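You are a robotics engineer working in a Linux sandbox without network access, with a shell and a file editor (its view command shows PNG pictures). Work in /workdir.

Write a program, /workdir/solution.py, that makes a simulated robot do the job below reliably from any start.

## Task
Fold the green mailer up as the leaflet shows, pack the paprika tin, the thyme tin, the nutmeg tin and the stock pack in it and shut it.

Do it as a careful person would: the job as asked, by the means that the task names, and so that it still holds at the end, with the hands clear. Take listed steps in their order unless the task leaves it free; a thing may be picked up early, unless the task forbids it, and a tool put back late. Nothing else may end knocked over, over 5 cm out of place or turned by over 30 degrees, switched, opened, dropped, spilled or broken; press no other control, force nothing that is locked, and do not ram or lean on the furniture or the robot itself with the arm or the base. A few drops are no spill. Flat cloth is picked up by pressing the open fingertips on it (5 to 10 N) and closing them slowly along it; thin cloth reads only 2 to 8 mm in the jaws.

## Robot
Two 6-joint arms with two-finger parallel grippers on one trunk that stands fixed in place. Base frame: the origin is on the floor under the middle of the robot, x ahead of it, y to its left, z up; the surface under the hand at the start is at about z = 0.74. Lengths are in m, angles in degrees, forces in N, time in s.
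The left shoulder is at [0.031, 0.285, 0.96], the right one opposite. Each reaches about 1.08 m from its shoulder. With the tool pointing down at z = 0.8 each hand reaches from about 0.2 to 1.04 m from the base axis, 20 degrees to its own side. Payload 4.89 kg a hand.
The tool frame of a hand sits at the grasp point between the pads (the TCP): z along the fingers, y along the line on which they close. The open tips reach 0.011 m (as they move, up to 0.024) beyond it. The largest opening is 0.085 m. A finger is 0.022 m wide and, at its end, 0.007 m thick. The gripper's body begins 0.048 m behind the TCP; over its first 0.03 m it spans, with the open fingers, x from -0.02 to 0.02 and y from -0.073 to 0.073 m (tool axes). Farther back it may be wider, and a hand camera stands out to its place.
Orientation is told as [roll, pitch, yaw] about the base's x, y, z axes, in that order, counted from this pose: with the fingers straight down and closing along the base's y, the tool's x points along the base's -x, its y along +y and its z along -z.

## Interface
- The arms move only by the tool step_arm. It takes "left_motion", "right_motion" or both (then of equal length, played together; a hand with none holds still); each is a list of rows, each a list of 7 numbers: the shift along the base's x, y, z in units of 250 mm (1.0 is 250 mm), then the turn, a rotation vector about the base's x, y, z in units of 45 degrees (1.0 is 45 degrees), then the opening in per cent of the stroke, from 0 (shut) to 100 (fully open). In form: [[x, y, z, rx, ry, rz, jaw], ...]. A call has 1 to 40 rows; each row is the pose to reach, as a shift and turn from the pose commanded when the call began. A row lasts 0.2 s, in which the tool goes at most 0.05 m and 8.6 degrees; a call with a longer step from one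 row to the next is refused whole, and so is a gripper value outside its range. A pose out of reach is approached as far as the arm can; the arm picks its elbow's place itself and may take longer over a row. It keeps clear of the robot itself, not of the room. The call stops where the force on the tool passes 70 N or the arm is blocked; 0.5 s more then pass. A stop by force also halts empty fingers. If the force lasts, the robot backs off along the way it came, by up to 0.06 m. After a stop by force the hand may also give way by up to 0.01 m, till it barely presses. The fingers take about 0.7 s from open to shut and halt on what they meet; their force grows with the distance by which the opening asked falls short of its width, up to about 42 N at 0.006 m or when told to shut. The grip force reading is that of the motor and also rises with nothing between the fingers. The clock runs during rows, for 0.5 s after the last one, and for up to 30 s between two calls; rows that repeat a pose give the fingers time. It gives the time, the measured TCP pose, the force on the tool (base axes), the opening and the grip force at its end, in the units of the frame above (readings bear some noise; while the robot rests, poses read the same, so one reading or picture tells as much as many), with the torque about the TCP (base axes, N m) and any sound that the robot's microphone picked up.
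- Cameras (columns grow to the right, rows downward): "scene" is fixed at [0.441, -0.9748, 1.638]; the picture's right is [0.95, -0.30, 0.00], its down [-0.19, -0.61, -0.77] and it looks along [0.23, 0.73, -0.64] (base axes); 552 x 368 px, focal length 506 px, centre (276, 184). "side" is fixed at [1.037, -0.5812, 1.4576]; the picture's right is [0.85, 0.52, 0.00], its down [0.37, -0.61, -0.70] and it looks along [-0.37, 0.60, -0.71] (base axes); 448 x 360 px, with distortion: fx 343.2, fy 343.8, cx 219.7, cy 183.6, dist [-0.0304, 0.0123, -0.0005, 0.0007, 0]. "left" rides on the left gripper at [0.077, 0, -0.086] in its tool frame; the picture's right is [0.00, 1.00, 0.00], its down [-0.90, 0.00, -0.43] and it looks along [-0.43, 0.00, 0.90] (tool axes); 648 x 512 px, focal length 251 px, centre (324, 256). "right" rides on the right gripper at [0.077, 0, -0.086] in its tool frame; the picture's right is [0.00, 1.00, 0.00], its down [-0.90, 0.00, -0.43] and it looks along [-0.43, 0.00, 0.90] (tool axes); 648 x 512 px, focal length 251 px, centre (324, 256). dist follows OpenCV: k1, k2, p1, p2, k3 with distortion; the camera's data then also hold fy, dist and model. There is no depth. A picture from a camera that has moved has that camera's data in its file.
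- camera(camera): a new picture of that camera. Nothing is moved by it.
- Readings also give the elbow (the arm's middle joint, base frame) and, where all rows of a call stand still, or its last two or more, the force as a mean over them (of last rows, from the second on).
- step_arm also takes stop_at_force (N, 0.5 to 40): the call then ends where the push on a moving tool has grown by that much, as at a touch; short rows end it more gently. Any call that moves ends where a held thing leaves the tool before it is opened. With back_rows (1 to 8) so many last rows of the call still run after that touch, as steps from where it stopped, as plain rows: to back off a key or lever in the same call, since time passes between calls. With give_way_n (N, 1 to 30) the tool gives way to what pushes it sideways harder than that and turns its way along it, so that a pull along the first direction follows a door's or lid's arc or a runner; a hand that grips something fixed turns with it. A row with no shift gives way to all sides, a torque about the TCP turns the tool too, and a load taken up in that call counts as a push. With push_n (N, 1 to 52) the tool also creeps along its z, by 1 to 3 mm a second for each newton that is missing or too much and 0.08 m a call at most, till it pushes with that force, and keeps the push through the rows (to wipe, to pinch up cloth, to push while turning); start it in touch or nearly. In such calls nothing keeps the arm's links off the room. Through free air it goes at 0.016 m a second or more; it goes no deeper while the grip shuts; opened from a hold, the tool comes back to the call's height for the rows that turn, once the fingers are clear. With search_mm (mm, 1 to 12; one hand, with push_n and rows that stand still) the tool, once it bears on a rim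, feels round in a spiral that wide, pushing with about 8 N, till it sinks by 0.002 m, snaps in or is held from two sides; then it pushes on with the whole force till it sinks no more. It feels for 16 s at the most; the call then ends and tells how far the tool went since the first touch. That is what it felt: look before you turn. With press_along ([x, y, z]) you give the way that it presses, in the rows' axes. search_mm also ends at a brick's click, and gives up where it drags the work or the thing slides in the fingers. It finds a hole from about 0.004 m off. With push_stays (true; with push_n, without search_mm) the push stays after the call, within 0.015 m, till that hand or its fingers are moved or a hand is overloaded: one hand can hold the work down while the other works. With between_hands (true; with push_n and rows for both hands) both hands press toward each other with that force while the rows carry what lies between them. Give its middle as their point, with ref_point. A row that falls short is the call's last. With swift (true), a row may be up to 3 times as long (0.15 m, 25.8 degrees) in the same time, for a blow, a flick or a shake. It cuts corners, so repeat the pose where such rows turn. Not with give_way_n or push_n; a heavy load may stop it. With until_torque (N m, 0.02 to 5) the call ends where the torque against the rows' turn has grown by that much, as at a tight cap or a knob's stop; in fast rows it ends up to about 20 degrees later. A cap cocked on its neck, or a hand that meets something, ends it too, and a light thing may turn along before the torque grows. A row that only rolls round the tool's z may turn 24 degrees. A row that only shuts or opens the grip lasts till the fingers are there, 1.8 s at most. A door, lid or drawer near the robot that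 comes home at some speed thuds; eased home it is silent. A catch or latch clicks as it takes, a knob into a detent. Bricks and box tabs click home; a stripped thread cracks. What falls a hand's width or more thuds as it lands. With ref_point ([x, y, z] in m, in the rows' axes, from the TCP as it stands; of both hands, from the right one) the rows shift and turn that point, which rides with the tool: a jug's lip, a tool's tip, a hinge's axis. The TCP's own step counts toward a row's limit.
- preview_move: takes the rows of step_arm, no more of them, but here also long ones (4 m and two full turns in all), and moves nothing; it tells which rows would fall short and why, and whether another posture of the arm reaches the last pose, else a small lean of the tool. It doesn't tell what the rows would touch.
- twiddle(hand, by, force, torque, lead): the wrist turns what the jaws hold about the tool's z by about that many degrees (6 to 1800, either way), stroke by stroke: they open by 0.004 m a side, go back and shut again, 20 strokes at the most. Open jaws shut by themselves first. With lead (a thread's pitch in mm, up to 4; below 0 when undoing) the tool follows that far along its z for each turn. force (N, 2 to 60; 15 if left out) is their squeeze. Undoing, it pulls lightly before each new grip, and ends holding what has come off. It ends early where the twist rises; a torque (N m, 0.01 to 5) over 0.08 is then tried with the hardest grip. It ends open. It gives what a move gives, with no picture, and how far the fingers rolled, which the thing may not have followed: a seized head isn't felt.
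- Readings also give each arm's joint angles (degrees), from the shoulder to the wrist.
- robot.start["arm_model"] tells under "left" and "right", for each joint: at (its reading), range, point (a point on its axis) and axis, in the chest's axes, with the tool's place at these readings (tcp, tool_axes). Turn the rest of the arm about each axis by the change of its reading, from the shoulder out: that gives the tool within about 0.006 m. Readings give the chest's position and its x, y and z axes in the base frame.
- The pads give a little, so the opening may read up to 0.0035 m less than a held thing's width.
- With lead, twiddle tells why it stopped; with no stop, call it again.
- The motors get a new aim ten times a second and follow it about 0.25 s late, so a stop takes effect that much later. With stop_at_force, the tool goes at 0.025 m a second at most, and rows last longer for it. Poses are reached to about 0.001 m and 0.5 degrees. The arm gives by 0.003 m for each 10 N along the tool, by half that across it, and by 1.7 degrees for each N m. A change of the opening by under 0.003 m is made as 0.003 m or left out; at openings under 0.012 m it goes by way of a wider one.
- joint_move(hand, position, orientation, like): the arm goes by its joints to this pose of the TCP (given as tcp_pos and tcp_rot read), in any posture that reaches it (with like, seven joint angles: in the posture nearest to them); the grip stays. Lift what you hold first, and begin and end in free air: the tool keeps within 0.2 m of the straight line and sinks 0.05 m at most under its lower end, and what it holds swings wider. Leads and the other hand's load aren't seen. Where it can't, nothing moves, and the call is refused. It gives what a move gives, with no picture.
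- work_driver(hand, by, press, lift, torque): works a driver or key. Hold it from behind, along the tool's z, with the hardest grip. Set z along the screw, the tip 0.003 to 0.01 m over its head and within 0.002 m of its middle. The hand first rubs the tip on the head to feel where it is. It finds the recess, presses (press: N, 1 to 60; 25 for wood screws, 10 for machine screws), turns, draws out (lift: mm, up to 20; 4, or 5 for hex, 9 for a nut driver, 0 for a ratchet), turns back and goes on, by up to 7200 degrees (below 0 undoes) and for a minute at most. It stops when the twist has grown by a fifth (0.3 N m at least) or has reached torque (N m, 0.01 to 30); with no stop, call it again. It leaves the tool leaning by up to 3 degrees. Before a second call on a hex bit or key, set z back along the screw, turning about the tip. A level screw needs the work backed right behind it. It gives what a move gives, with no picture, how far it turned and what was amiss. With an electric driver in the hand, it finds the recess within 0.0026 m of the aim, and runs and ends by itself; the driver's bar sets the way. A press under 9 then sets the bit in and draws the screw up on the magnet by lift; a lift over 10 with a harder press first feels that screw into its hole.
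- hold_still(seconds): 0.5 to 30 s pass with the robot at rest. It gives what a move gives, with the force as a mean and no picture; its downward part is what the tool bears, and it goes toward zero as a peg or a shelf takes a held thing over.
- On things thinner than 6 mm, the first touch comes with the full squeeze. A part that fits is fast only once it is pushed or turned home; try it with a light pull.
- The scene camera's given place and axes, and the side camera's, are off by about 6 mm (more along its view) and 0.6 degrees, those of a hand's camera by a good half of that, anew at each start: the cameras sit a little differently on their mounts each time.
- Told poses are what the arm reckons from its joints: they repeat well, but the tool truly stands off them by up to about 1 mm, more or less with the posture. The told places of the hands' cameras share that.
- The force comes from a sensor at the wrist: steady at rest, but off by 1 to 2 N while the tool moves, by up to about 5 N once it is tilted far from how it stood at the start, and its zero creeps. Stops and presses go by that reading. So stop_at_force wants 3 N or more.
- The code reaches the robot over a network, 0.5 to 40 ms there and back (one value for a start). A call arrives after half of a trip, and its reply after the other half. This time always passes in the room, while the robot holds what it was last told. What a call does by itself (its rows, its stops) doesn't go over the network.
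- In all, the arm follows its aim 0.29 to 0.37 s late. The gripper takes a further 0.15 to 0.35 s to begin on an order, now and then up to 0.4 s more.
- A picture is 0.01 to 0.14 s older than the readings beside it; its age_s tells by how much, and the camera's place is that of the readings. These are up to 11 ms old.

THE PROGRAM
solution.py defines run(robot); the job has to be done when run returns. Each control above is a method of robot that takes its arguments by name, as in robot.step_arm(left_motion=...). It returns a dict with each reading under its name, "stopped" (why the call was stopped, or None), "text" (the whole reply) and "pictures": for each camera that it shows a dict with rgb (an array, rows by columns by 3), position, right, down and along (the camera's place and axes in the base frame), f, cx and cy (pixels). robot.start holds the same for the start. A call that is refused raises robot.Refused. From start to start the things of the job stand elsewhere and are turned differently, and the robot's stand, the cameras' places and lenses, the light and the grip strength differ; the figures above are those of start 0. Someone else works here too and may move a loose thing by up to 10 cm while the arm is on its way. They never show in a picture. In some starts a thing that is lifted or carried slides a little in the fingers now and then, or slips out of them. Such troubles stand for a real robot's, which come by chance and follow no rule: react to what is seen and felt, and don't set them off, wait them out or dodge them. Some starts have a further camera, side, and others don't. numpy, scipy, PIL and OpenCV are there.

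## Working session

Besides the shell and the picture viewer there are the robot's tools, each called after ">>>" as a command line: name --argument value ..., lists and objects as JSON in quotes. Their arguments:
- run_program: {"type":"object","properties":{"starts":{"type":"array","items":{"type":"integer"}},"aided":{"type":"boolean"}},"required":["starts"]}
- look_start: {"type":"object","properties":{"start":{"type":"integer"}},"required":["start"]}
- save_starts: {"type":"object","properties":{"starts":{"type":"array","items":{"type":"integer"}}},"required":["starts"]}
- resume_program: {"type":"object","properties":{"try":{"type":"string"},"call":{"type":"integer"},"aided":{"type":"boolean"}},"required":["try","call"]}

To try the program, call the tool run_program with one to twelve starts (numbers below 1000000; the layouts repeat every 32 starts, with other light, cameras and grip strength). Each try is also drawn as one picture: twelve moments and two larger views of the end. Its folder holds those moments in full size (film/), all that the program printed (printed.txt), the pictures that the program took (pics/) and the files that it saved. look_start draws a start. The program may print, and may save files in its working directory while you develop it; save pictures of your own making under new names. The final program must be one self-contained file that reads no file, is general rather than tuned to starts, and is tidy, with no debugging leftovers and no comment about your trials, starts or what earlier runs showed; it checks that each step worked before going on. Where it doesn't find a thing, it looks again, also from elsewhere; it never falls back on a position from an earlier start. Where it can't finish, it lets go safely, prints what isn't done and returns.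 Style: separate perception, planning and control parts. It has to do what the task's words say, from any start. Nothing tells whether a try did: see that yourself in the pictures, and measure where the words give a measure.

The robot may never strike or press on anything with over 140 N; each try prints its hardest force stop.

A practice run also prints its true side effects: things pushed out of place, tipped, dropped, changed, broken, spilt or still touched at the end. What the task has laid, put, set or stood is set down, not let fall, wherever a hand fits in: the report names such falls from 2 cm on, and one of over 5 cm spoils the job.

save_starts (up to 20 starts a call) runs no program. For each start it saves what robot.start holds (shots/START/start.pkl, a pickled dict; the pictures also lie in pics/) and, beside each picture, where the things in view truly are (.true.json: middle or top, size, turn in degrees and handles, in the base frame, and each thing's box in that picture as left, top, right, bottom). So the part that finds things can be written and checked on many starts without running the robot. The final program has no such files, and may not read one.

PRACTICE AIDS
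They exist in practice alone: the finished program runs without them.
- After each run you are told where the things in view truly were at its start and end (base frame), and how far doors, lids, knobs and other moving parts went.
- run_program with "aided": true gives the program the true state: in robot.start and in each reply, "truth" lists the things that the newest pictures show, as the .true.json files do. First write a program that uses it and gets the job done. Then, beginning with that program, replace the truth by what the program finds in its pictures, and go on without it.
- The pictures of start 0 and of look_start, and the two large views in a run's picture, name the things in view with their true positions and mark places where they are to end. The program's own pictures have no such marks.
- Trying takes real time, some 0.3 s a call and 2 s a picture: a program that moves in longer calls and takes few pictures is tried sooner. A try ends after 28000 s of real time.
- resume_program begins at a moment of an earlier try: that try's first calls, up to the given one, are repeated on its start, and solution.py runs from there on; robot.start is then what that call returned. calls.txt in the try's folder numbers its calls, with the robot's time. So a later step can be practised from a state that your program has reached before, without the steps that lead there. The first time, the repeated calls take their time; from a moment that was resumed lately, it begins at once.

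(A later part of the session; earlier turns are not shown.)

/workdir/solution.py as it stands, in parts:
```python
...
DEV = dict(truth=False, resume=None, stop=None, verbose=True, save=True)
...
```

>>> run_program --starts '[259,228,81]' --aided true

```text
start 259: the program ran to its end; ended at 76 s after 47 calls; force stops 0; side effects: none; picture: runs/058_start259/film.png
truly, at the start (base frame, m): green mailer middle [0.623, -0.003, 0.741], turned -78.0 degrees; paprika tin middle [0.607, 0.338, 0.75], turned 129.0 degrees; green mailer inside top [0.627, -0.002, 0.743], turned -78.0 degrees; thyme tin middle [0.691, 0.388, 0.75], turned 69.0 degrees; nutmeg tin middle [0.655, -0.339, 0.75], turned -47.0 degrees; stock pack middle [0.785, -0.2, 0.749], turned -22.0 degrees; green mailer right front ear middle [0.566, -0.145, 0.741], turned to -0.0 degrees (shut 90.0, open 0.0); green mailer right outer wall middle [0.652, -0.132, 0.741], turned to -0.0 degrees (shut 90.0, open 0.0); green mailer right wall top middle [0.659, -0.164, 0.741], turned to 0.0 degrees (shut 90.0, open 0.0); green mailer right inner wall middle [0.666, -0.195, 0.741], turned to 0.0 degrees (shut 90.0, open 0.0); green mailer front wall middle [0.538, -0.022, 0.741], turned to 0.0 degrees (shut 90.0, open 0.0); green mailer left inner wall middle [0.581, 0.189, 0.741], turned to 0.0 degrees (shut 90.0, open 0.0); green mailer left wall top middle [0.588, 0.158, 0.741], turned to 0.0 degrees (shut 90.0, open 0.0); green mailer left front ear middle [0.512, 0.101, 0.741], turned to -0.0 degrees (shut 90.0, open 0.0); green mailer left outer wall middle [0.595, 0.126, 0.741], turned to -0.0 degrees (shut 90.0, open 0.0); green mailer right back ear middle [0.735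, -0.107, 0.741], turned to 0.0 degrees (shut 90.0, open 0.0)
truly, at the end (base frame, m): green mailer middle [0.623, -0.003, 0.741], turned -78.0 degrees; paprika tin middle [0.607, 0.338, 0.75], turned 129.0 degrees; green mailer inside top [0.627, -0.002, 0.743], turned -78.0 degrees; thyme tin middle [0.691, 0.388, 0.75], turned 69.0 degrees; nutmeg tin middle [0.66, -0.372, 0.75], turned -46.0 degrees; stock pack middle [0.781, -0.373, 0.749], turned -90.0 degrees; green mailer left inner wall middle [0.581, 0.189, 0.741], turned to 0.0 degrees (shut 90.0, open 0.0); green mailer right inner wall middle [0.666, -0.195, 0.741], turned to 0.0 degrees (shut 90.0, open 0.0); green mailer left wall top middle [0.588, 0.158, 0.741], turned to 0.0 degrees (shut 90.0, open 0.0); green mailer right wall top middle [0.659, -0.164, 0.741], turned to 0.0 degrees (shut 90.0, open 0.0); green mailer right front ear middle [0.566, -0.145, 0.741], turned to -0.0 degrees (shut 90.0, open 0.0); green mailer right outer wall middle [0.652, -0.132, 0.741], turned to -0.0 degrees (shut 90.0, open 0.0); green mailer left outer wall middle [0.595, 0.126, 0.741], turned to -0.0 degrees (shut 90.0, open 0.0); green mailer left back ear middle [0.681, 0.139, 0.741], turned to 0.0 degrees (shut 90.0, open 0.0); green mailer left front ear middle [0.512, 0.101, 0.741], turned to -0.0 degrees (shut 90.0, open 0.0); green mailer right back ear middle [0.735, -0.107, 0.741], turned to 0.0 degrees (shut 90.0, open 0.0)
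truly, parts that move: green mailer right front ear turns from 90 (shut) to 0 (open) degrees: -0 at the start, -0 to -0 on the way, -0 at the end; green mailer right outer wall turns from 90 (shut) to 0 (open) degrees: -0 at the start, -0 to -0 on the way, -0 at the end; green mailer right wall top turns from 90 (shut) to 0 (open) degrees: 0 at the start, 0 to 0 on the way, 0 at the end; green mailer right inner wall turns from 90 (shut) to 0 (open) degrees: 0 at the start, 0 to 0 on the way, 0 at the end; green mailer front wall turns from 90 (shut) to 0 (open) degrees: 0 at the start, 0 to 0 on the way, 0 at the end; green mailer left inner wall turns from 90 (shut) to 0 (open) degrees: 0 at the start, 0 to 0 on the way, 0 at the end; green mailer left wall top turns from 90 (shut) to 0 (open) degrees: 0 at the start, 0 to 0 on the way, 0 at the end; green mailer left front ear turns from 90 (shut) to 0 (open) degrees: -0 at the start, -0 to -0 on the way, -0 at the end

start 228: the program ran to its end; ended at 83 s after 49 calls; force stops 0; side effects: none; picture: runs/058_start228/film.png
truly, at the start (base frame, m): green mailer middle [0.627, 0.096, 0.741], turned -88.0 degrees; paprika tin middle [0.867, 0.326, 0.75], turned 2.0 degrees; green mailer inside top [0.631, 0.096, 0.743], turned -88.0 degrees; thyme tin middle [0.773, 0.357, 0.75], turned -110.0 degrees; nutmeg tin middle [0.766, -0.143, 0.75], turned -32.0 degrees; stock pack middle [0.601, -0.192, 0.749], turned 155.0 degrees; green mailer right inner wall middle [0.635, -0.1, 0.741], turned to 0.0 degrees (shut 90.0, open 0.0); green mailer right wall top middle [0.634, -0.069, 0.741], turned to 0.0 degrees (shut 90.0, open 0.0); green mailer right outer wall middle [0.632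, -0.036, 0.741], turned to -0.0 degrees (shut 90.0, open 0.0); green mailer left inner wall middle [0.618, 0.293, 0.741], turned to 0.0 degrees (shut 90.0, open 0.0); green mailer right back ear middle [0.719, -0.026, 0.741], turned to 0.0 degrees (shut 90.0, open 0.0); green mailer left wall top middle [0.619, 0.261, 0.741], turned to 0.0 degrees (shut 90.0, open 0.0); green mailer right front ear middle [0.545, -0.034, 0.741], turned to -0.0 degrees (shut 90.0, open 0.0); green mailer left back ear middle [0.708, 0.226, 0.741], turned to 0.0 degrees (shut 90.0, open 0.0); green mailer left outer wall middle [0.621, 0.228, 0.741], turned to -0.0 degrees (shut 90.0, open 0.0); green mailer left lid wing middle [0.797, 0.217, 0.741], turned to 0.0 degrees (shut 90.0, open 0.0)
truly, at the end (base frame, m): green mailer middle [0.627, 0.096, 0.741], turned -88.0 degrees; paprika tin middle [0.867, 0.326, 0.75], turned 2.0 degrees; green mailer inside top [0.631, 0.096, 0.743], turned -88.0 degrees; thyme tin middle [0.773, 0.357, 0.75], turned -110.0 degrees; nutmeg tin middle [0.764, -0.375, 0.75], turned -31.0 degrees; stock pack middle [0.601, -0.376, 0.749], turned 90.0 degrees; green mailer left outer wall middle [0.621, 0.228, 0.741], turned to -0.0 degrees (shut 90.0, open 0.0); green mailer left wall top middle [0.619, 0.261, 0.741], turned to 0.0 degrees (shut 90.0, open 0.0); green mailer left inner wall middle [0.618, 0.293, 0.741], turned to 0.0 degrees (shut 90.0, open 0.0); green mailer left front ear middle [0.534, 0.218, 0.741], turned to -0.0 degrees (shut 90.0, open 0.0); green mailer left back ear middle [0.708, 0.226, 0.741], turned to 0.0 degrees (shut 90.0, open 0.0); green mailer right inner wall middle [0.635, -0.1, 0.741], turned to 0.0 degrees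 (shut 90.0, open 0.0); green mailer right wall top middle [0.634, -0.069, 0.741], turned to 0.0 degrees (shut 90.0, open 0.0); green mailer front wall middle [0.539, 0.092, 0.741], turned to 0.0 degrees (shut 90.0, open 0.0); green mailer right outer wall middle [0.632, -0.036, 0.741], turned to -0.0 degrees (shut 90.0, open 0.0); green mailer back wall middle [0.715, 0.1, 0.741], turned to -0.0 degrees (shut 90.0, open 0.0)
truly, parts that move: green mailer right inner wall turns from 90 (shut) to 0 (open) degrees: 0 at the start, 0 to 0 on the way, 0 at the end; green mailer right wall top turns from 90 (shut) to 0 (open) degrees: 0 at the start, 0 to 0 on the way, 0 at the end; green mailer right outer wall turns from 90 (shut) to 0 (open) degrees: -0 at the start, -0 to -0 on the way, -0 at the end; green mailer left inner wall turns from 90 (shut) to 0 (open) degrees: 0 at the start, 0 to 0 on the way, 0 at the end; green mailer right back ear turns from 90 (shut) to 0 (open) degrees: 0 at the start, 0 to 0 on the way, 0 at the end; green mailer left wall top turns from 90 (shut) to 0 (open) degrees: 0 at the start, 0 to 0 on the way, 0 at the end; green mailer right front ear turns from 90 (shut) to 0 (open) degrees: -0 at the start, -0 to -0 on the way, -0 at the end; green mailer left back ear turns from 90 (shut) to 0 (open) degrees: 0 at the start, 0 to 0 on the way, 0 at the end

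start 81: the program ran to its end; ended at 79 s after 50 calls; force stops 0; side effects: none; picture: runs/058_start81/film.png
truly, at the start (base frame, m): green mailer middle [0.695, -0.025, 0.741], turned -58.0 degrees; paprika tin middle [0.671, 0.335, 0.75], turned 65.0 degrees; green mailer inside top [0.698, -0.023, 0.743], turned -58.0 degrees; thyme tin middle [0.944, 0.266, 0.75], turned 47.0 degrees; nutmeg tin middle [0.903, -0.204, 0.75], turned -68.0 degrees; stock pack middle [0.651, -0.399, 0.749], turned 140.0 degrees; green mailer left inner wall middle [0.592, 0.142, 0.741], turned to 0.0 degrees (shut 90.0, open 0.0); green mailer right front ear middle [0.687, -0.178, 0.741], turned to -0.0 degrees (shut 90.0, open 0.0); green mailer left wall top middle [0.609, 0.115, 0.741], turned to 0.0 degrees (shut 90.0, open 0.0); green mailer front wall middle [0.62, -0.071, 0.741], turned to 0.0 degrees (shut 90.0, open 0.0); green mailer left outer wall middle [0.626, 0.088, 0.741], turned to -0.0 degrees (shut 90.0, open 0.0); green mailer left back ear middle [0.703, 0.128, 0.741], turned to 0.0 degrees (shut 90.0, open 0.0); green mailer right outer wall middle [0.764, -0.138, 0.741], turned to -0.0 degrees (shut 90.0, open 0.0); green mailer left front ear middle [0.555, 0.037, 0.741], turned to -0.0 degrees (shut 90.0, open 0.0); green mailer right wall top middle [0.781, -0.166, 0.741], turned to 0.0 degrees (shut 90.0, open 0.0); green mailer right inner wall middle [0.798, -0.193, 0.741], turned to 0.0 degrees (shut 90.0, open 0.0)
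truly, at the end (base frame, m): green mailer middle [0.695, -0.025, 0.741], turned -58.0 degrees; paprika tin middle [0.671, 0.335, 0.75], turned 65.0 degrees; green mailer inside top [0.698, -0.023, 0.743], turned -58.0 degrees; thyme tin middle [0.849, 0.345, 0.75], turned 46.0 degrees; nutmeg tin middle [0.847, -0.374, 0.75], turned -67.0 degrees; stock pack middle [0.651, -0.399, 0.749], turned 140.0 degrees; green mailer right front ear middle [0.687, -0.178, 0.741], turned to -0.0 degrees (shut 90.0, open 0.0); green mailer left back ear middle [0.703, 0.128, 0.741], turned to 0.0 degrees (shut 90.0, open 0.0); green mailer left inner wall middle [0.592, 0.142, 0.741], turned to 0.0 degrees (shut 90.0, open 0.0); green mailer left wall top middle [0.609, 0.115, 0.741], turned to 0.0 degrees (shut 90.0, open 0.0); green mailer right wall top middle [0.781, -0.166, 0.741], turned to 0.0 degrees (shut 90.0, open 0.0); green mailer left lid wing middle [0.785, 0.163, 0.741], turned to 0.0 degrees (shut 90.0, open 0.0); green mailer right outer wall middle [0.764, -0.138, 0.741], turned to -0.0 degrees (shut 90.0, open 0.0); green mailer right inner wall middle [0.798, -0.193, 0.741], turned to 0.0 degrees (shut 90.0, open 0.0); green mailer left outer wall middle [0.626, 0.088, 0.741], turned to -0.0 degrees (shut 90.0, open 0.0); green mailer front wall middle [0.62, -0.071, 0.741], turned to 0.0 degrees (shut 90.0, open 0.0)
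truly, parts that move: green mailer left inner wall turns from 90 (shut) to 0 (open) degrees: 0 at the start, 0 to 0 on the way, 0 at the end; green mailer right front ear turns from 90 (shut) to 0 (open) degrees: -0 at the start, -0 to -0 on the way, -0 at the end; green mailer left wall top turns from 90 (shut) to 0 (open) degrees: 0 at the start, 0 to 0 on the way, 0 at the end; green mailer front wall turns from 90 (shut) to 0 (open) degrees: 0 at the start, 0 to 0 on the way, 0 at the end; green mailer left outer wall turns from 90 (shut) to 0 (open) degrees: -0 at the start, -0 to -0 on the way, -0 at the end; green mailer left back ear turns from 90 (shut) to 0 (open) degrees: 0 at the start, 0 to 0 on the way, 0 at the end; green mailer right outer wall turns from 90 (shut) to 0 (open) degrees: -0 at the start, -0 to -0 on the way, -0 at the end; green mailer left front ear turns from 90 (shut) to 0 (open) degrees: -0 at the start, -0 to -0 on the way, -0 at the end
```

```bash
cd /workdir && for d in runs/058_*; do echo "## $d"; grep "see\|===\|END\|FAIL\|!!" $d/log.txt | sed 's/^ *see //' | tr '\n' ';'; echo; done
```

```text
## runs/058_start228
=== 0 find the mailer and the things #0 t0 wall 0;#18 papri -327,867,0 err -1,-0,0;#18 thyme -357,773,0 err -0,-0,0;#18 nutme 141,766,0 err -2,0,0;#18 stock 196,649,-86? err 4,48,29;#21 stock 191,600,64 err -1,-1,-1;=== 1 make room on the table #21 t40 wall 59;#24 stock 191,599,65 err -1,-2,-0;#36 nutme 142,768,0 err -1,2,0;#46 papri -327,867,0 err -1,-0,0;#46 thyme -357,773,0 err -0,-0,0;#46 nutme 373,764,0 err -2,-0,0;#46 stock 374,602,-1 err -2,1,-1;END #49 t83 wall 98;
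## runs/058_start259
=== 0 find the mailer and the things #0 t0 wall 0;#18 papri -337,606,0 err 1,-1,0;#18 thyme -387,691,0 err 1,0,0;#18 nutme 336,655,0 err -3,-0,0;#18 stock 198,782,69 err -2,-3,1;=== 1 make room on the table #18 t30 wall 53;#21 nutme 338,656,0 err -1,1,0;#31 stock 199,785,68 err -1,0,-0;#41 papri -336,607,0 err 2,0,0;#41 thyme -387,691,0 err 1,0,0;#41 nutme None true 372,660;#41 stock 369,778,1 err -4,-3,1;#44 nutme 370,659,0 err -2,-1,0;END #47 t76 wall 93;
## runs/058_start81
=== 0 find the mailer and the things #0 t0 wall 0;#18 papri -334,671,0 err 1,-0,0;#18 thyme -266,945,0 err -0,1,0;#18 nutme 212,892,0? err 8,-11,0;#18 stock 392,652,0? err -7,1,-50;#21 nutme 202,902,0 err -2,-1,0;#21 stock 395,650,49 err -4,-1,-1;=== 1 make room on the table #21 t38 wall 59;#24 thyme -267,945,0 err -1,1,0;#34 nutme 203,906,0 err -1,3,0;#44 papri -334,672,0 err 1,1,0;#44 thyme -345,849,0 err -0,0,0;#44 nutme 373,847,0 err -1,-0,0;#44 stock None true 399,651;#47 stock 396,651,49 err -3,-0,-1;END #50 t79 wall 96;
```

```bash
cd /workdir && ./build && grep -c "DEV\|pickle\|open(" solution.py; mkdir -p keep/src059 && cp src/*.py keep/src059/ && cp solution.py keep/solution059.py
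```

```text
0
```

>>> run_program --starts '[322,323,356,325,326,327,329,330,333,334,337,343]'

```text
start 322: the program ran to its end; ended at 780 s after 421 calls; force stops 0; side effects: none; picture: runs/059_start322/film.png
truly, at the start (base frame, m): green mailer middle [0.682, -0.027, 0.741], turned -97.0 degrees; paprika tin middle [0.677, 0.262, 0.75], turned 154.0 degrees; green mailer inside top [0.686, -0.027, 0.743], turned -97.0 degrees; thyme tin middle [0.657, 0.419, 0.75], turned 49.0 degrees; nutmeg tin middle [0.783, -0.282, 0.75], turned 177.0 degrees; stock pack middle [0.667, -0.312, 0.749], turned -114.0 degrees; green mailer right front ear middle [0.582, -0.142, 0.741], turned to -0.0 degrees (shut 90.0, open 0.0); green mailer right inner wall middle [0.66, -0.222, 0.741], turned to 0.0 degrees (shut 90.0, open 0.0); green mailer right wall top middle [0.663, -0.191, 0.741], turned to 0.0 degrees (shut 90.0, open 0.0); green mailer right outer wall middle [0.667, -0.158, 0.741], turned to -0.0 degrees (shut 90.0, open 0.0); green mailer left inner wall middle [0.705, 0.169, 0.741], turned to 0.0 degrees (shut 90.0, open 0.0); green mailer left wall top middle [0.701, 0.137, 0.741], turned to 0.0 degrees (shut 90.0, open 0.0); green mailer front wall middle [0.595, -0.017, 0.741], turned to 0.0 degrees (shut 90.0, open 0.0); green mailer left outer wall middle [0.697, 0.105, 0.741], turned to -0.0 degrees (shut 90.0, open 0.0); green mailer right back ear middle [0.754, -0.162, 0.741], turned to 0.0 degrees (shut 90.0, open 0.0); green mailer left back ear middle [0.783, 0.088, 0.741], turned to 0.0 degrees (shut 90.0, open 0.0)
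truly, at the end (base frame, m): green mailer middle [0.647, -0.014, 0.741], turned -85.0 degrees; paprika tin middle [0.667, 0.044, 0.753], turned 155.0 degrees; green mailer inside top [0.651, -0.013, 0.743], turned -85.0 degrees; thyme tin middle [0.635, -0.071, 0.753], turned 51.0 degrees; nutmeg tin middle [0.63, -0.002, 0.753], turned -179.0 degrees; stock pack middle [0.683, -0.032, 0.752], turned -85.0 degrees; green mailer right wall top middle [0.656, -0.113, 0.799], turned to 94.7 degrees (shut 90.0, open 0.0); green mailer left wall top middle [0.638, 0.086, 0.799], turned to 93.8 degrees (shut 90.0, open 0.0); green mailer right front ear middle [0.623, -0.116, 0.769], turned to 89.5 degrees (shut 90.0, open 0.0); green mailer right outer wall middle [0.656, -0.117, 0.771], turned to 89.6 degrees (shut 90.0, open 0.0); green mailer left outer wall middle [0.638, 0.089, 0.771], turned to 89.5 degrees (shut 90.0, open 0.0); green mailer right lid wing middle [0.655, -0.104, 0.778], turned to 92.4 degrees (shut 90.0, open 0.0); green mailer right inner wall middle [0.656, -0.11, 0.77], turned to 84.5 degrees (shut 90.0, open 0.0); green mailer left lid wing middle [0.639, 0.077, 0.778], turned to 93.9 degrees (shut 90.0, open 0.0); green mailer left inner wall middle [0.639, 0.082, 0.771], turned to 85.5 degrees (shut 90.0, open 0.0); green mailer left front ear middle [0.605, 0.083, 0.769], turned to 89.5 degrees (shut 90.0, open 0.0)
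truly, parts that move: green mailer right front ear turns from 90 (shut) to 0 (open) degrees: -0 at the start, -43.8 to 153.7 on the way, 89.5 at the end; green mailer right inner wall turns from 90 (shut) to 0 (open) degrees: 0 at the start, 0 to 99.3 on the way, 84.5 at the end; green mailer right wall top turns from 90 (shut) to 0 (open) degrees: 0 at the start, 0 to 99.1 on the way, 94.7 at the end; green mailer right outer wall turns from 90 (shut) to 0 (open) degrees: -0 at the start, -0 to 90.5 on the way, 89.6 at the end; green mailer left inner wall turns from 90 (shut) to 0 (open) degrees: 0 at the start, 0 to 107.5 on the way, 85.5 at the end; green mailer left wall top turns from 90 (shut) to 0 (open) degrees: 0 at the start, 0 to 99.5 on the way, 93.8 at the end; green mailer front wall turns from 90 (shut) to 0 (open) degrees: 0 at the start, -3.4 to 150.7 on the way, 89.4 at the end; green mailer left outer wall turns from 90 (shut) to 0 (open) degrees: -0 at the start, -0.1 to 90.4 on the way, 89.5 at the end
The mailer is folded, packed and shut.

start 323: the program ran to its end; ended at 731 s after 413 calls; force stops 0; side effects: none; picture: runs/059_start323/film.png
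truly, at the start (base frame, m): green mailer middle [0.623, -0.003, 0.741], turned -78.0 degrees; paprika tin middle [0.607, 0.338, 0.75], turned 129.0 degrees; green mailer inside top [0.627, -0.002, 0.743], turned -78.0 degrees; thyme tin middle [0.691, 0.388, 0.75], turned 69.0 degrees; nutmeg tin middle [0.655, -0.339, 0.75], turned -47.0 degrees; stock pack middle [0.785, -0.2, 0.749], turned -22.0 degrees; green mailer right inner wall middle [0.666, -0.195, 0.741], turned to 0.0 degrees (shut 90.0, open 0.0); green mailer right wall top middle [0.659, -0.164, 0.741], turned to 0.0 degrees (shut 90.0, open 0.0); green mailer right outer wall middle [0.652, -0.132, 0.741], turned to -0.0 degrees (shut 90.0, open 0.0); green mailer right back ear middle [0.735, -0.107, 0.741], turned to 0.0 degrees (shut 90.0, open 0.0); green mailer right front ear middle [0.566, -0.145, 0.741], turned to -0.0 degrees (shut 90.0, open 0.0); green mailer left inner wall middle [0.581, 0.189, 0.741], turned to 0.0 degrees (shut 90.0, open 0.0); green mailer left wall top middle [0.588, 0.158, 0.741], turned to 0.0 degrees (shut 90.0, open 0.0); green mailer left front ear middle [0.512, 0.101, 0.741], turned to -0.0 degrees (shut 90.0, open 0.0); green mailer left outer wall middle [0.595, 0.126, 0.741], turned to -0.0 degrees (shut 90.0, open 0.0); green mailer right lid wing middle [0.819, -0.076, 0.741], turned to 0.0 degrees (shut 90.0, open 0.0)
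truly, at the end (base frame, m): green mailer middle [0.639, -0.014, 0.741], turned -85.0 degrees; green mailer inside top [0.643, -0.014, 0.743], turned -85.0 degrees; nutmeg tin middle [0.62, -0.001, 0.753], turned -39.0 degrees; stock pack middle [0.675, -0.031, 0.752], turned -85.0 degrees; green mailer right wall top middle [0.648, -0.114, 0.799], turned to 93.6 degrees (shut 90.0, open 0.0); green mailer left wall top middle [0.63, 0.086, 0.799], turned to 91.0 degrees (shut 90.0, open 0.0); green mailer right front ear middle [0.615, -0.117, 0.77], turned to 89.5 degrees (shut 90.0, open 0.0); green mailer right outer wall middle [0.648, -0.117, 0.771], turned to 89.5 degrees (shut 90.0, open 0.0); green mailer right lid wing middle [0.646, -0.104, 0.778], turned to 94.0 degrees (shut 90.0, open 0.0); green mailer left outer wall middle [0.63, 0.089, 0.771], turned to 89.5 degrees (shut 90.0, open 0.0); green mailer right inner wall middle [0.648, -0.11, 0.771], turned to 85.7 degrees (shut 90.0, open 0.0); green mailer left lid wing middle [0.63, 0.077, 0.778], turned to 92.8 degrees (shut 90.0, open 0.0); green mailer left inner wall middle [0.63, 0.082, 0.771], turned to 88.2 degrees (shut 90.0, open 0.0); green mailer left front ear middle [0.597, 0.083, 0.77], turned to 89.5 degrees (shut 90.0, open 0.0); green mailer left back ear middle [0.662, 0.089, 0.769], turned to 89.5 degrees (shut 90.0, open 0.0); green mailer right back ear middle [0.68, -0.111, 0.769], turned to 89.5 degrees (shut 90.0, open 0.0)
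truly, parts that move: green mailer right inner wall turns from 90 (shut) to 0 (open) degrees: 0 at the start, 0 to 110.4 on the way, 85.7 at the end; green mailer right wall top turns from 90 (shut) to 0 (open) degrees: 0 at the start, 0 to 99.2 on the way, 93.6 at the end; green mailer right outer wall turns from 90 (shut) to 0 (open) degrees: -0 at the start, -0 to 90.6 on the way, 89.5 at the end; green mailer right back ear turns from 90 (shut) to 0 (open) degrees: 0 at the start, -42.9 to 152.6 on the way, 89.5 at the end; green mailer right front ear turns from 90 (shut) to 0 (open) degrees: -0 at the start, -50.3 to 152.9 on the way, 89.5 at the end; green mailer left inner wall turns from 90 (shut) to 0 (open) degrees: 0 at the start, 0 to 108.2 on the way, 88.2 at the end; green mailer left wall top turns from 90 (shut) to 0 (open) degrees: 0 at the start, 0 to 99.4 on the way, 91 at the end; green mailer left front ear turns from 90 (shut) to 0 (open) degrees: -0 at the start, -50.3 to 154.3 on the way, 89.5 at the end
The mailer is folded, packed and shut.

start 356: the program ran to its end; ended at 738 s after 409 calls; force stops 0; side effects: none; picture: runs/059_start356/film.png
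truly, at the start (base frame, m): green mailer middle [0.627, 0.096, 0.741], turned -88.0 degrees; paprika tin middle [0.867, 0.326, 0.75], turned 2.0 degrees; green mailer inside top [0.631, 0.096, 0.743], turned -88.0 degrees; thyme tin middle [0.773, 0.357, 0.75], turned -110.0 degrees; nutmeg tin middle [0.766, -0.143, 0.75], turned -32.0 degrees; stock pack middle [0.601, -0.192, 0.749], turned 155.0 degrees; green mailer right inner wall middle [0.635, -0.1, 0.741], turned to 0.0 degrees (shut 90.0, open 0.0); green mailer right wall top middle [0.634, -0.069, 0.741], turned to 0.0 degrees (shut 90.0, open 0.0); green mailer right front ear middle [0.545, -0.034, 0.741], turned to -0.0 degrees (shut 90.0, open 0.0); green mailer right outer wall middle [0.632, -0.036, 0.741], turned to -0.0 degrees (shut 90.0, open 0.0); green mailer left inner wall middle [0.618, 0.293, 0.741], turned to 0.0 degrees (shut 90.0, open 0.0); green mailer left wall top middle [0.619, 0.261, 0.741], turned to 0.0 degrees (shut 90.0, open 0.0); green mailer right back ear middle [0.719, -0.026, 0.741], turned to 0.0 degrees (shut 90.0, open 0.0); green mailer left outer wall middle [0.621, 0.228, 0.741], turned to -0.0 degrees (shut 90.0, open 0.0); green mailer left front ear middle [0.534, 0.218, 0.741], turned to -0.0 degrees (shut 90.0, open 0.0); green mailer left back ear middle [0.708, 0.226, 0.741], turned to 0.0 degrees (shut 90.0, open 0.0)
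truly, at the end (base frame, m): green mailer middle [0.641, -0.013, 0.741], turned -84.0 degrees; paprika tin middle [0.658, 0.044, 0.753], turned 11.0 degrees; green mailer inside top [0.645, -0.012, 0.743], turned -84.0 degrees; nutmeg tin middle [0.622, -0.002, 0.753], turned -25.0 degrees; stock pack middle [0.676, -0.032, 0.752], turned 96.0 degrees; green mailer right wall top middle [0.651, -0.112, 0.8], turned to 87.6 degrees (shut 90.0, open 0.0); green mailer left wall top middle [0.631, 0.087, 0.799], turned to 93.9 degrees (shut 90.0, open 0.0); green mailer right front ear middle [0.618, -0.116, 0.769], turned to 89.5 degrees (shut 90.0, open 0.0); green mailer right outer wall middle [0.651, -0.116, 0.771], turned to 89.5 degrees (shut 90.0, open 0.0); green mailer left outer wall middle [0.631, 0.09, 0.771], turned to 89.5 degrees (shut 90.0, open 0.0); green mailer right lid wing middle [0.649, -0.102, 0.778], turned to 94.8 degrees (shut 90.0, open 0.0); green mailer right inner wall middle [0.65, -0.109, 0.771], turned to 91.7 degrees (shut 90.0, open 0.0); green mailer left lid wing middle [0.632, 0.077, 0.778], turned to 93.9 degrees (shut 90.0, open 0.0); green mailer left inner wall middle [0.631, 0.083, 0.771], turned to 85.4 degrees (shut 90.0, open 0.0); green mailer left front ear middle [0.598, 0.084, 0.769], turned to 89.5 degrees (shut 90.0, open 0.0); green mailer left back ear middle [0.663, 0.09, 0.769], turned to 89.5 degrees (shut 90.0, open 0.0)
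truly, parts that move: green mailer right inner wall turns from 90 (shut) to 0 (open) degrees: 0 at the start, -0.1 to 108.8 on the way, 91.7 at the end; green mailer right wall top turns from 90 (shut) to 0 (open) degrees: 0 at the start, 0 to 99.1 on the way, 87.6 at the end; green mailer right front ear turns from 90 (shut) to 0 (open) degrees: -0 at the start, -49.3 to 151.9 on the way, 89.5 at the end; green mailer right outer wall turns from 90 (shut) to 0 (open) degrees: -0 at the start, -0 to 90.4 on the way, 89.5 at the end; green mailer left inner wall turns from 90 (shut) to 0 (open) degrees: 0 at the start, 0 to 108.5 on the way, 85.4 at the end; green mailer left wall top turns from 90 (shut) to 0 (open) degrees: 0 at the start, 0 to 99.5 on the way, 93.9 at the end; green mailer right back ear turns from 90 (shut) to 0 (open) degrees: 0 at the start, -44.6 to 151.3 on the way, 89.5 at the end; green mailer left outer wall turns from 90 (shut) to 0 (open) degrees: -0 at the start, -0.1 to 90.4 on the way, 89.5 at the end
The mailer is folded, packed and shut.

start 325: the program ran to its end; ended at 872 s after 470 calls; force stops 0; side effects: none; picture: runs/059_start325/film.png
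truly, at the start (base frame, m): green mailer middle [0.779, 0.006, 0.741], turned 106.0 degrees; paprika tin middle [0.771, 0.311, 0.75], turned -101.0 degrees; green mailer inside top [0.775, 0.005, 0.743], turned 106.0 degrees; thyme tin middle [0.877, 0.32, 0.75], turned 158.0 degrees; nutmeg tin middle [0.707, -0.227, 0.75], turned -64.0 degrees; stock pack middle [0.746, -0.365, 0.749], turned -163.0 degrees; green mailer left lid wing middle [0.643, -0.152, 0.741], turned to 0.0 degrees (shut 90.0, open 0.0); green mailer left back ear middle [0.732, -0.139, 0.741], turned to 0.0 degrees (shut 90.0, open 0.0); green mailer left wall top middle [0.826, -0.152, 0.741], turned to 0.0 degrees (shut 90.0, open 0.0); green mailer left inner wall middle [0.835, -0.182, 0.741], turned to 0.0 degrees (shut 90.0, open 0.0); green mailer left outer wall middle [0.817, -0.121, 0.741], turned to -0.0 degrees (shut 90.0, open 0.0); green mailer lid middle [0.612, -0.043, 0.741], turned to -0.0 degrees (shut 90.0, open 0.0); green mailer back wall middle [0.694, -0.019, 0.741], turned to -0.0 degrees (shut 90.0, open 0.0); green mailer tuck flap middle [0.532, -0.067, 0.741], turned to -0.0 degrees (shut 90.0, open 0.0); green mailer right inner wall middle [0.723, 0.195, 0.741], turned to 0.0 degrees (shut 90.0, open 0.0); green mailer right wall top middle [0.732, 0.164, 0.741], turned to 0.0 degrees (shut 90.0, open 0.0)
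truly, at the end (base frame, m): green mailer middle [0.698, -0.013, 0.741], turned -85.0 degrees; paprika tin middle [0.717, 0.044, 0.753], turned -97.0 degrees; green mailer inside top [0.702, -0.013, 0.743], turned -85.0 degrees; thyme tin middle [0.685, -0.072, 0.753], turned 158.0 degrees; nutmeg tin middle [0.682, -0.001, 0.753], turned -58.0 degrees; stock pack middle [0.733, -0.032, 0.752], turned -85.0 degrees; green mailer right wall top middle [0.707, -0.113, 0.8], turned to 88.2 degrees (shut 90.0, open 0.0); green mailer left wall top middle [0.688, 0.086, 0.799], turned to 93.7 degrees (shut 90.0, open 0.0); green mailer right front ear middle [0.674, -0.116, 0.769], turned to 89.5 degrees (shut 90.0, open 0.0); green mailer right outer wall middle [0.707, -0.117, 0.771], turned to 89.5 degrees (shut 90.0, open 0.0); green mailer left outer wall middle [0.688, 0.09, 0.771], turned to 89.5 degrees (shut 90.0, open 0.0); green mailer right lid wing middle [0.706, -0.104, 0.778], turned to 92.9 degrees (shut 90.0, open 0.0); green mailer right inner wall middle [0.707, -0.109, 0.771], turned to 91.0 degrees (shut 90.0, open 0.0); green mailer left lid wing middle [0.689, 0.077, 0.778], turned to 93.5 degrees (shut 90.0, open 0.0); green mailer left inner wall middle [0.689, 0.083, 0.771], turned to 85.6 degrees (shut 90.0, open 0.0); green mailer left front ear middle [0.655, 0.083, 0.769], turned to 89.5 degrees (shut 90.0, open 0.0)
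truly, parts that move: green mailer left lid wing turns from 90 (shut) to 0 (open) degrees: 0 at the start, 0 to 158.9 on the way, 93.5 at the end; green mailer left back ear turns from 90 (shut) to 0 (open) degrees: 0 at the start, -36.7 to 151.5 on the way, 89.5 at the end; green mailer left wall top turns from 90 (shut) to 0 (open) degrees: 0 at the start, 0 to 99.5 on the way, 93.7 at the end; green mailer left inner wall turns from 90 (shut) to 0 (open) degrees: 0 at the start, 0 to 108.5 on the way, 85.6 at the end; green mailer left outer wall turns from 90 (shut) to 0 (open) degrees: -0 at the start, -0.1 to 90.4 on the way, 89.5 at the end; green mailer lid turns from 90 (shut) to 0 (open) degrees: -0 at the start, -1.4 to 89.7 on the way, 89.7 at the end; green mailer back wall turns from 90 (shut) to 0 (open) degrees: -0 at the start, -0 to 150.5 on the way, 90.8 at the end; green mailer tuck flap turns from 90 (shut) to 0 (open) degrees: -0 at the start, -0 to 105.1 on the way, 89.9 at the end
The mailer is folded, packed and shut.

start 326: the program ran to its end; ended at 826 s after 466 calls; force stops 0; side effects: none; picture: runs/059_start326/film.png
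truly, at the start (base frame, m): green mailer middle [0.636, -0.02, 0.741], turned -102.0 degrees; paprika tin middle [0.558, 0.21, 0.75], turned -25.0 degrees; green mailer inside top [0.64, -0.021, 0.743], turned -102.0 degrees; thyme tin middle [0.858, 0.229, 0.75], turned -97.0 degrees; nutmeg tin middle [0.565, -0.318, 0.75], turned -62.0 degrees; stock pack middle [0.808, -0.33, 0.749], turned 10.0 degrees; green mailer right inner wall middle [0.595, -0.213, 0.741], turned to 0.0 degrees (shut 90.0, open 0.0); green mailer right wall top middle [0.601, -0.182, 0.741], turned to 0.0 degrees (shut 90.0, open 0.0); green mailer right outer wall middle [0.608, -0.15, 0.741], turned to -0.0 degrees (shut 90.0, open 0.0); green mailer right back ear middle [0.694, -0.162, 0.741], turned to 0.0 degrees (shut 90.0, open 0.0); green mailer left front ear middle [0.578, 0.121, 0.741], turned to -0.0 degrees (shut 90.0, open 0.0); green mailer left wall top middle [0.671, 0.141, 0.741], turned to 0.0 degrees (shut 90.0, open 0.0); green mailer left inner wall middle [0.678, 0.172, 0.741], turned to 0.0 degrees (shut 90.0, open 0.0); green mailer left outer wall middle [0.664, 0.109, 0.741], turned to -0.0 degrees (shut 90.0, open 0.0); green mailer right front ear middle [0.525, -0.125, 0.741], turned to -0.0 degrees (shut 90.0, open 0.0); green mailer right lid wing middle [0.784, -0.168, 0.741], turned to 0.0 degrees (shut 90.0, open 0.0)
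truly, at the end (base frame, m): green mailer middle [0.636, -0.014, 0.741], turned -85.0 degrees; paprika tin middle [0.656, 0.046, 0.753], turned -24.0 degrees; green mailer inside top [0.64, -0.014, 0.743], turned -85.0 degrees; thyme tin middle [0.623, -0.072, 0.753], turned -94.0 degrees; nutmeg tin middle [0.618, -0.002, 0.753], turned -57.0 degrees; stock pack middle [0.671, -0.033, 0.752], turned 95.0 degrees; green mailer right wall top middle [0.645, -0.114, 0.799], turned to 93.8 degrees (shut 90.0, open 0.0); green mailer left wall top middle [0.626, 0.086, 0.799], turned to 93.5 degrees (shut 90.0, open 0.0); green mailer right front ear middle [0.612, -0.117, 0.77], turned to 89.5 degrees (shut 90.0, open 0.0); green mailer right outer wall middle [0.646, -0.117, 0.771], turned to 89.5 degrees (shut 90.0, open 0.0); green mailer left outer wall middle [0.626, 0.089, 0.771], turned to 89.5 degrees (shut 90.0, open 0.0); green mailer right lid wing middle [0.644, -0.105, 0.778], turned to 93.3 degrees (shut 90.0, open 0.0); green mailer right inner wall middle [0.645, -0.11, 0.771], turned to 85.5 degrees (shut 90.0, open 0.0); green mailer left lid wing middle [0.627, 0.076, 0.778], turned to 93.1 degrees (shut 90.0, open 0.0); green mailer left inner wall middle [0.627, 0.082, 0.771], turned to 85.7 degrees (shut 90.0, open 0.0); green mailer left front ear middle [0.593, 0.082, 0.77], turned to 89.5 degrees (shut 90.0, open 0.0)
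truly, parts that move: green mailer right inner wall turns from 90 (shut) to 0 (open) degrees: 0 at the start, 0 to 109.9 on the way, 85.5 at the end; green mailer right wall top turns from 90 (shut) to 0 (open) degrees: 0 at the start, 0 to 99.2 on the way, 93.8 at the end; green mailer right outer wall turns from 90 (shut) to 0 (open) degrees: -0 at the start, -0 to 90.4 on the way, 89.5 at the end; green mailer right back ear turns from 90 (shut) to 0 (open) degrees: 0 at the start, -44 to 151.6 on the way, 89.5 at the end; green mailer left front ear turns from 90 (shut) to 0 (open) degrees: -0 at the start, -46.8 to 154.7 on the way, 89.5 at the end; green mailer left wall top turns from 90 (shut) to 0 (open) degrees: 0 at the start, 0 to 99.6 on the way, 93.5 at the end; green mailer left inner wall turns from 90 (shut) to 0 (open) degrees: 0 at the start, 0 to 109.5 on the way, 85.7 at the end; green mailer left outer wall turns from 90 (shut) to 0 (open) degrees: -0 at the start, -0.1 to 90.4 on the way, 89.5 at the end
A thing slipped out of the fingers and is looked for again.
The mailer is folded, packed and shut.

start 327: the program ran to its end; ended at 790 s after 432 calls; force stops 0; side effects: none; picture: runs/059_start327/film.png
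truly, at the start (base frame, m): green mailer middle [0.681, 0.026, 0.741], turned -91.0 degrees; paprika tin middle [0.855, 0.3, 0.75], turned 45.0 degrees; green mailer inside top [0.685, 0.026, 0.743], turned -91.0 degrees; thyme tin middle [0.575, 0.287, 0.75], turned 45.0 degrees; nutmeg tin middle [0.837, -0.286, 0.75], turned -82.0 degrees; stock pack middle [0.758, -0.273, 0.749], turned 1.0 degrees; green mailer left inner wall middle [0.685, 0.223, 0.741], turned to 0.0 degrees (shut 90.0, open 0.0); green mailer left wall top middle [0.684, 0.191, 0.741], turned to 0.0 degrees (shut 90.0, open 0.0); green mailer left outer wall middle [0.683, 0.158, 0.741], turned to -0.0 degrees (shut 90.0, open 0.0); green mailer left front ear middle [0.597, 0.154, 0.741], turned to -0.0 degrees (shut 90.0, open 0.0); green mailer right front ear middle [0.591, -0.098, 0.741], turned to -0.0 degrees (shut 90.0, open 0.0); green mailer left back ear middle [0.77, 0.15, 0.741], turned to 0.0 degrees (shut 90.0, open 0.0); green mailer right inner wall middle [0.677, -0.171, 0.741], turned to 0.0 degrees (shut 90.0, open 0.0); green mailer right wall top middle [0.677, -0.139, 0.741], turned to 0.0 degrees (shut 90.0, open 0.0); green mailer right outer wall middle [0.678, -0.107, 0.741], turned to -0.0 degrees (shut 90.0, open 0.0); green mailer front wall middle [0.593, 0.028, 0.741], turned to 0.0 degrees (shut 90.0, open 0.0)
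truly, at the end (base frame, m): green mailer middle [0.639, -0.013, 0.741], turned -85.0 degrees; paprika tin middle [0.658, 0.046, 0.753], turned 48.0 degrees; green mailer inside top [0.643, -0.013, 0.743], turned -85.0 degrees; thyme tin middle [0.629, -0.07, 0.753], turned 51.0 degrees; nutmeg tin middle [0.621, -0.001, 0.753], turned -76.0 degrees; stock pack middle [0.673, -0.03, 0.752], turned 96.0 degrees; green mailer right wall top middle [0.649, -0.113, 0.799], turned to 91.6 degrees (shut 90.0, open 0.0); green mailer left wall top middle [0.63, 0.086, 0.8], turned to 90.1 degrees (shut 90.0, open 0.0); green mailer right front ear middle [0.616, -0.116, 0.77], turned to 89.5 degrees (shut 90.0, open 0.0); green mailer right outer wall middle [0.649, -0.117, 0.771], turned to 89.5 degrees (shut 90.0, open 0.0); green mailer right lid wing middle [0.647, -0.104, 0.778], turned to 93.7 degrees (shut 90.0, open 0.0); green mailer left outer wall middle [0.63, 0.09, 0.771], turned to 89.5 degrees (shut 90.0, open 0.0); green mailer right inner wall middle [0.649, -0.109, 0.771], turned to 87.7 degrees (shut 90.0, open 0.0); green mailer left lid wing middle [0.63, 0.077, 0.778], turned to 93.4 degrees (shut 90.0, open 0.0); green mailer left inner wall middle [0.63, 0.083, 0.771], turned to 89.2 degrees (shut 90.0, open 0.0); green mailer left front ear middle [0.597, 0.083, 0.77], turned to 89.5 degrees (shut 90.0, open 0.0)
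truly, parts that move: green mailer left inner wall turns from 90 (shut) to 0 (open) degrees: 0 at the start, 0 to 109.9 on the way, 89.2 at the end; green mailer left wall top turns from 90 (shut) to 0 (open) degrees: 0 at the start, 0 to 99.6 on the way, 90.1 at the end; green mailer left outer wall turns from 90 (shut) to 0 (open) degrees: -0 at the start, -0.1 to 90.4 on the way, 89.5 at the end; green mailer left front ear turns from 90 (shut) to 0 (open) degrees: -0 at the start, -53 to 152.7 on the way, 89.5 at the end; green mailer right front ear turns from 90 (shut) to 0 (open) degrees: -0 at the start, -53 to 154.3 on the way, 89.5 at the end; green mailer left back ear turns from 90 (shut) to 0 (open) degrees: 0 at the start, -43.5 to 151.5 on the way, 89.5 at the end; green mailer right inner wall turns from 90 (shut) to 0 (open) degrees: 0 at the start, 0 to 109.1 on the way, 87.7 at the end; green mailer right wall top turns from 90 (shut) to 0 (open) degrees: 0 at the start, 0 to 99.2 on the way, 91.6 at the end
The mailer is folded, packed and shut.

start 329: the program ran to its end; ended at 739 s after 412 calls; force stops 0; side effects: none; picture: runs/059_start329/film.png
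truly, at the start (base frame, m): green mailer middle [0.667, 0.089, 0.741], turned -95.0 degrees; paprika tin middle [0.6, 0.404, 0.75], turned 120.0 degrees; green mailer inside top [0.671, 0.089, 0.743], turned -95.0 degrees; thyme tin middle [0.693, 0.385, 0.75], turned 71.0 degrees; nutmeg tin middle [0.603, -0.247, 0.75], turned -148.0 degrees; stock pack middle [0.75, -0.261, 0.749], turned 89.0 degrees; green mailer right inner wall middle [0.648, -0.107, 0.741], turned to 0.0 degrees (shut 90.0, open 0.0); green mailer right wall top middle [0.651, -0.075, 0.741], turned to 0.0 degrees (shut 90.0, open 0.0); green mailer right outer wall middle [0.654, -0.043, 0.741], turned to -0.0 degrees (shut 90.0, open 0.0); green mailer right back ear middle [0.741, -0.045, 0.741], turned to 0.0 degrees (shut 90.0, open 0.0); green mailer right front ear middle [0.568, -0.028, 0.741], turned to -0.0 degrees (shut 90.0, open 0.0); green mailer left inner wall middle [0.685, 0.285, 0.741], turned to 0.0 degrees (shut 90.0, open 0.0); green mailer left wall top middle [0.682, 0.253, 0.741], turned to 0.0 degrees (shut 90.0, open 0.0); green mailer left front ear middle [0.592, 0.223, 0.741], turned to -0.0 degrees (shut 90.0, open 0.0); green mailer right lid wing middle [0.831, -0.04, 0.741], turned to 0.0 degrees (shut 90.0, open 0.0); green mailer left outer wall middle [0.679, 0.221, 0.741], turned to -0.0 degrees (shut 90.0, open 0.0)
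truly, at the end (base frame, m): green mailer middle [0.64, -0.013, 0.741], turned -84.0 degrees; paprika tin middle [0.66, 0.046, 0.753], turned 121.0 degrees; green mailer inside top [0.644, -0.012, 0.743], turned -84.0 degrees; thyme tin middle [0.629, -0.071, 0.753], turned 76.0 degrees; nutmeg tin middle [0.625, -0.001, 0.753], turned -143.0 degrees; stock pack middle [0.675, -0.031, 0.752], turned 95.0 degrees; green mailer right wall top middle [0.65, -0.112, 0.799], turned to 92.0 degrees (shut 90.0, open 0.0); green mailer left wall top middle [0.631, 0.087, 0.799], turned to 93.7 degrees (shut 90.0, open 0.0); green mailer right front ear middle [0.617, -0.116, 0.77], turned to 89.5 degrees (shut 90.0, open 0.0); green mailer right outer wall middle [0.65, -0.116, 0.771], turned to 89.5 degrees (shut 90.0, open 0.0); green mailer left outer wall middle [0.63, 0.09, 0.771], turned to 89.5 degrees (shut 90.0, open 0.0); green mailer right lid wing middle [0.648, -0.103, 0.778], turned to 93.0 degrees (shut 90.0, open 0.0); green mailer right inner wall middle [0.65, -0.109, 0.771], turned to 87.3 degrees (shut 90.0, open 0.0); green mailer left lid wing middle [0.631, 0.077, 0.778], turned to 93.8 degrees (shut 90.0, open 0.0); green mailer left inner wall middle [0.631, 0.083, 0.771], turned to 85.5 degrees (shut 90.0, open 0.0); green mailer left front ear middle [0.598, 0.084, 0.77], turned to 89.5 degrees (shut 90.0, open 0.0)
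truly, parts that move: green mailer right inner wall turns from 90 (shut) to 0 (open) degrees: 0 at the start, 0 to 108.9 on the way, 87.3 at the end; green mailer right wall top turns from 90 (shut) to 0 (open) degrees: 0 at the start, 0 to 99.2 on the way, 92 at the end; green mailer right outer wall turns from 90 (shut) to 0 (open) degrees: -0 at the start, -0 to 90.4 on the way, 89.5 at the end; green mailer right back ear turns from 90 (shut) to 0 (open) degrees: 0 at the start, -42.6 to 150.6 on the way, 89.5 at the end; green mailer right front ear turns from 90 (shut) to 0 (open) degrees: -0 at the start, -47.5 to 152.5 on the way, 89.5 at the end; green mailer left inner wall turns from 90 (shut) to 0 (open) degrees: 0 at the start, 0 to 109.6 on the way, 85.5 at the end; green mailer left wall top turns from 90 (shut) to 0 (open) degrees: 0 at the start, 0 to 99.5 on the way, 93.7 at the end; green mailer left front ear turns from 90 (shut) to 0 (open) degrees: -0 at the start, -47.5 to 152.8 on the way, 89.5 at the end
The mailer is folded, packed and shut.

start 330: the program ran to its end; ended at 754 s after 428 calls; force stops 0; side effects: none; picture: runs/059_start330/film.png
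truly, at the start (base frame, m): green mailer middle [0.72, -0.1, 0.741], turned -89.0 degrees; paprika tin middle [0.82, 0.151, 0.75], turned 67.0 degrees; green mailer inside top [0.724, -0.099, 0.743], turned -89.0 degrees; thyme tin middle [0.646, 0.351, 0.75], turned -100.0 degrees; nutmeg tin middle [0.881, -0.372, 0.75], turned -138.0 degrees; stock pack middle [0.629, -0.368, 0.749], turned 143.0 degrees; green mailer right front ear middle [0.637, -0.228, 0.741], turned to -0.0 degrees (shut 90.0, open 0.0); green mailer right inner wall middle [0.725, -0.296, 0.741], turned to 0.0 degrees (shut 90.0, open 0.0); green mailer right wall top middle [0.724, -0.264, 0.741], turned to 0.0 degrees (shut 90.0, open 0.0); green mailer right outer wall middle [0.724, -0.232, 0.741], turned to -0.0 degrees (shut 90.0, open 0.0); green mailer right back ear middle [0.81, -0.223, 0.741], turned to 0.0 degrees (shut 90.0, open 0.0); green mailer front wall middle [0.632, -0.102, 0.741], turned to 0.0 degrees (shut 90.0, open 0.0); green mailer left front ear middle [0.63, 0.024, 0.741], turned to -0.0 degrees (shut 90.0, open 0.0); green mailer left inner wall middle [0.715, 0.097, 0.741], turned to 0.0 degrees (shut 90.0, open 0.0); green mailer left wall top middle [0.716, 0.065, 0.741], turned to 0.0 degrees (shut 90.0, open 0.0); green mailer left outer wall middle [0.717, 0.033, 0.741], turned to -0.0 degrees (shut 90.0, open 0.0)
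truly, at the end (base frame, m): green mailer middle [0.646, -0.014, 0.741], turned -85.0 degrees; paprika tin middle [0.666, 0.045, 0.753], turned 65.0 degrees; green mailer inside top [0.65, -0.014, 0.743], turned -85.0 degrees; thyme tin middle [0.634, -0.071, 0.753], turned -94.0 degrees; nutmeg tin middle [0.628, -0.002, 0.753], turned -132.0 degrees; stock pack middle [0.682, -0.031, 0.752], turned 95.0 degrees; green mailer right wall top middle [0.655, -0.114, 0.799], turned to 93.7 degrees (shut 90.0, open 0.0); green mailer left wall top middle [0.638, 0.086, 0.799], turned to 92.7 degrees (shut 90.0, open 0.0); green mailer right front ear middle [0.622, -0.117, 0.769], turned to 89.5 degrees (shut 90.0, open 0.0); green mailer right outer wall middle [0.655, -0.117, 0.771], turned to 89.5 degrees (shut 90.0, open 0.0); green mailer left outer wall middle [0.637, 0.089, 0.771], turned to 89.5 degrees (shut 90.0, open 0.0); green mailer right lid wing middle [0.653, -0.104, 0.778], turned to 93.5 degrees (shut 90.0, open 0.0); green mailer right inner wall middle [0.654, -0.11, 0.771], turned to 85.6 degrees (shut 90.0, open 0.0); green mailer left lid wing middle [0.638, 0.077, 0.778], turned to 92.8 degrees (shut 90.0, open 0.0); green mailer left inner wall middle [0.638, 0.082, 0.771], turned to 86.6 degrees (shut 90.0, open 0.0); green mailer left front ear middle [0.605, 0.083, 0.769], turned to 89.5 degrees (shut 90.0, open 0.0)
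truly, parts that move: green mailer right front ear turns from 90 (shut) to 0 (open) degrees: -0 at the start, -48.1 to 152.4 on the way, 89.5 at the end; green mailer right inner wall turns from 90 (shut) to 0 (open) degrees: 0 at the start, 0 to 108.5 on the way, 85.6 at the end; green mailer right wall top turns from 90 (shut) to 0 (open) degrees: 0 at the start, 0 to 99 on the way, 93.7 at the end; green mailer right outer wall turns from 90 (shut) to 0 (open) degrees: -0 at the start, -0 to 90.5 on the way, 89.5 at the end; green mailer right back ear turns from 90 (shut) to 0 (open) degrees: 0 at the start, -38.5 to 151.4 on the way, 89.5 at the end; green mailer front wall turns from 90 (shut) to 0 (open) degrees: 0 at the start, -3.3 to 151.8 on the way, 89.3 at the end; green mailer left front ear turns from 90 (shut) to 0 (open) degrees: -0 at the start, -48.1 to 153.2 on the way, 89.5 at the end; green mailer left inner wall turns from 90 (shut) to 0 (open) degrees: 0 at the start, -0.1 to 109.9 on the way, 86.6 at the end
A thing slipped out of the fingers and is looked for again.
The mailer is folded, packed and shut.

start 333: the program ran to its end; ended at 792 s after 452 calls; force stops 0; side effects: none; picture: runs/059_start333/film.png
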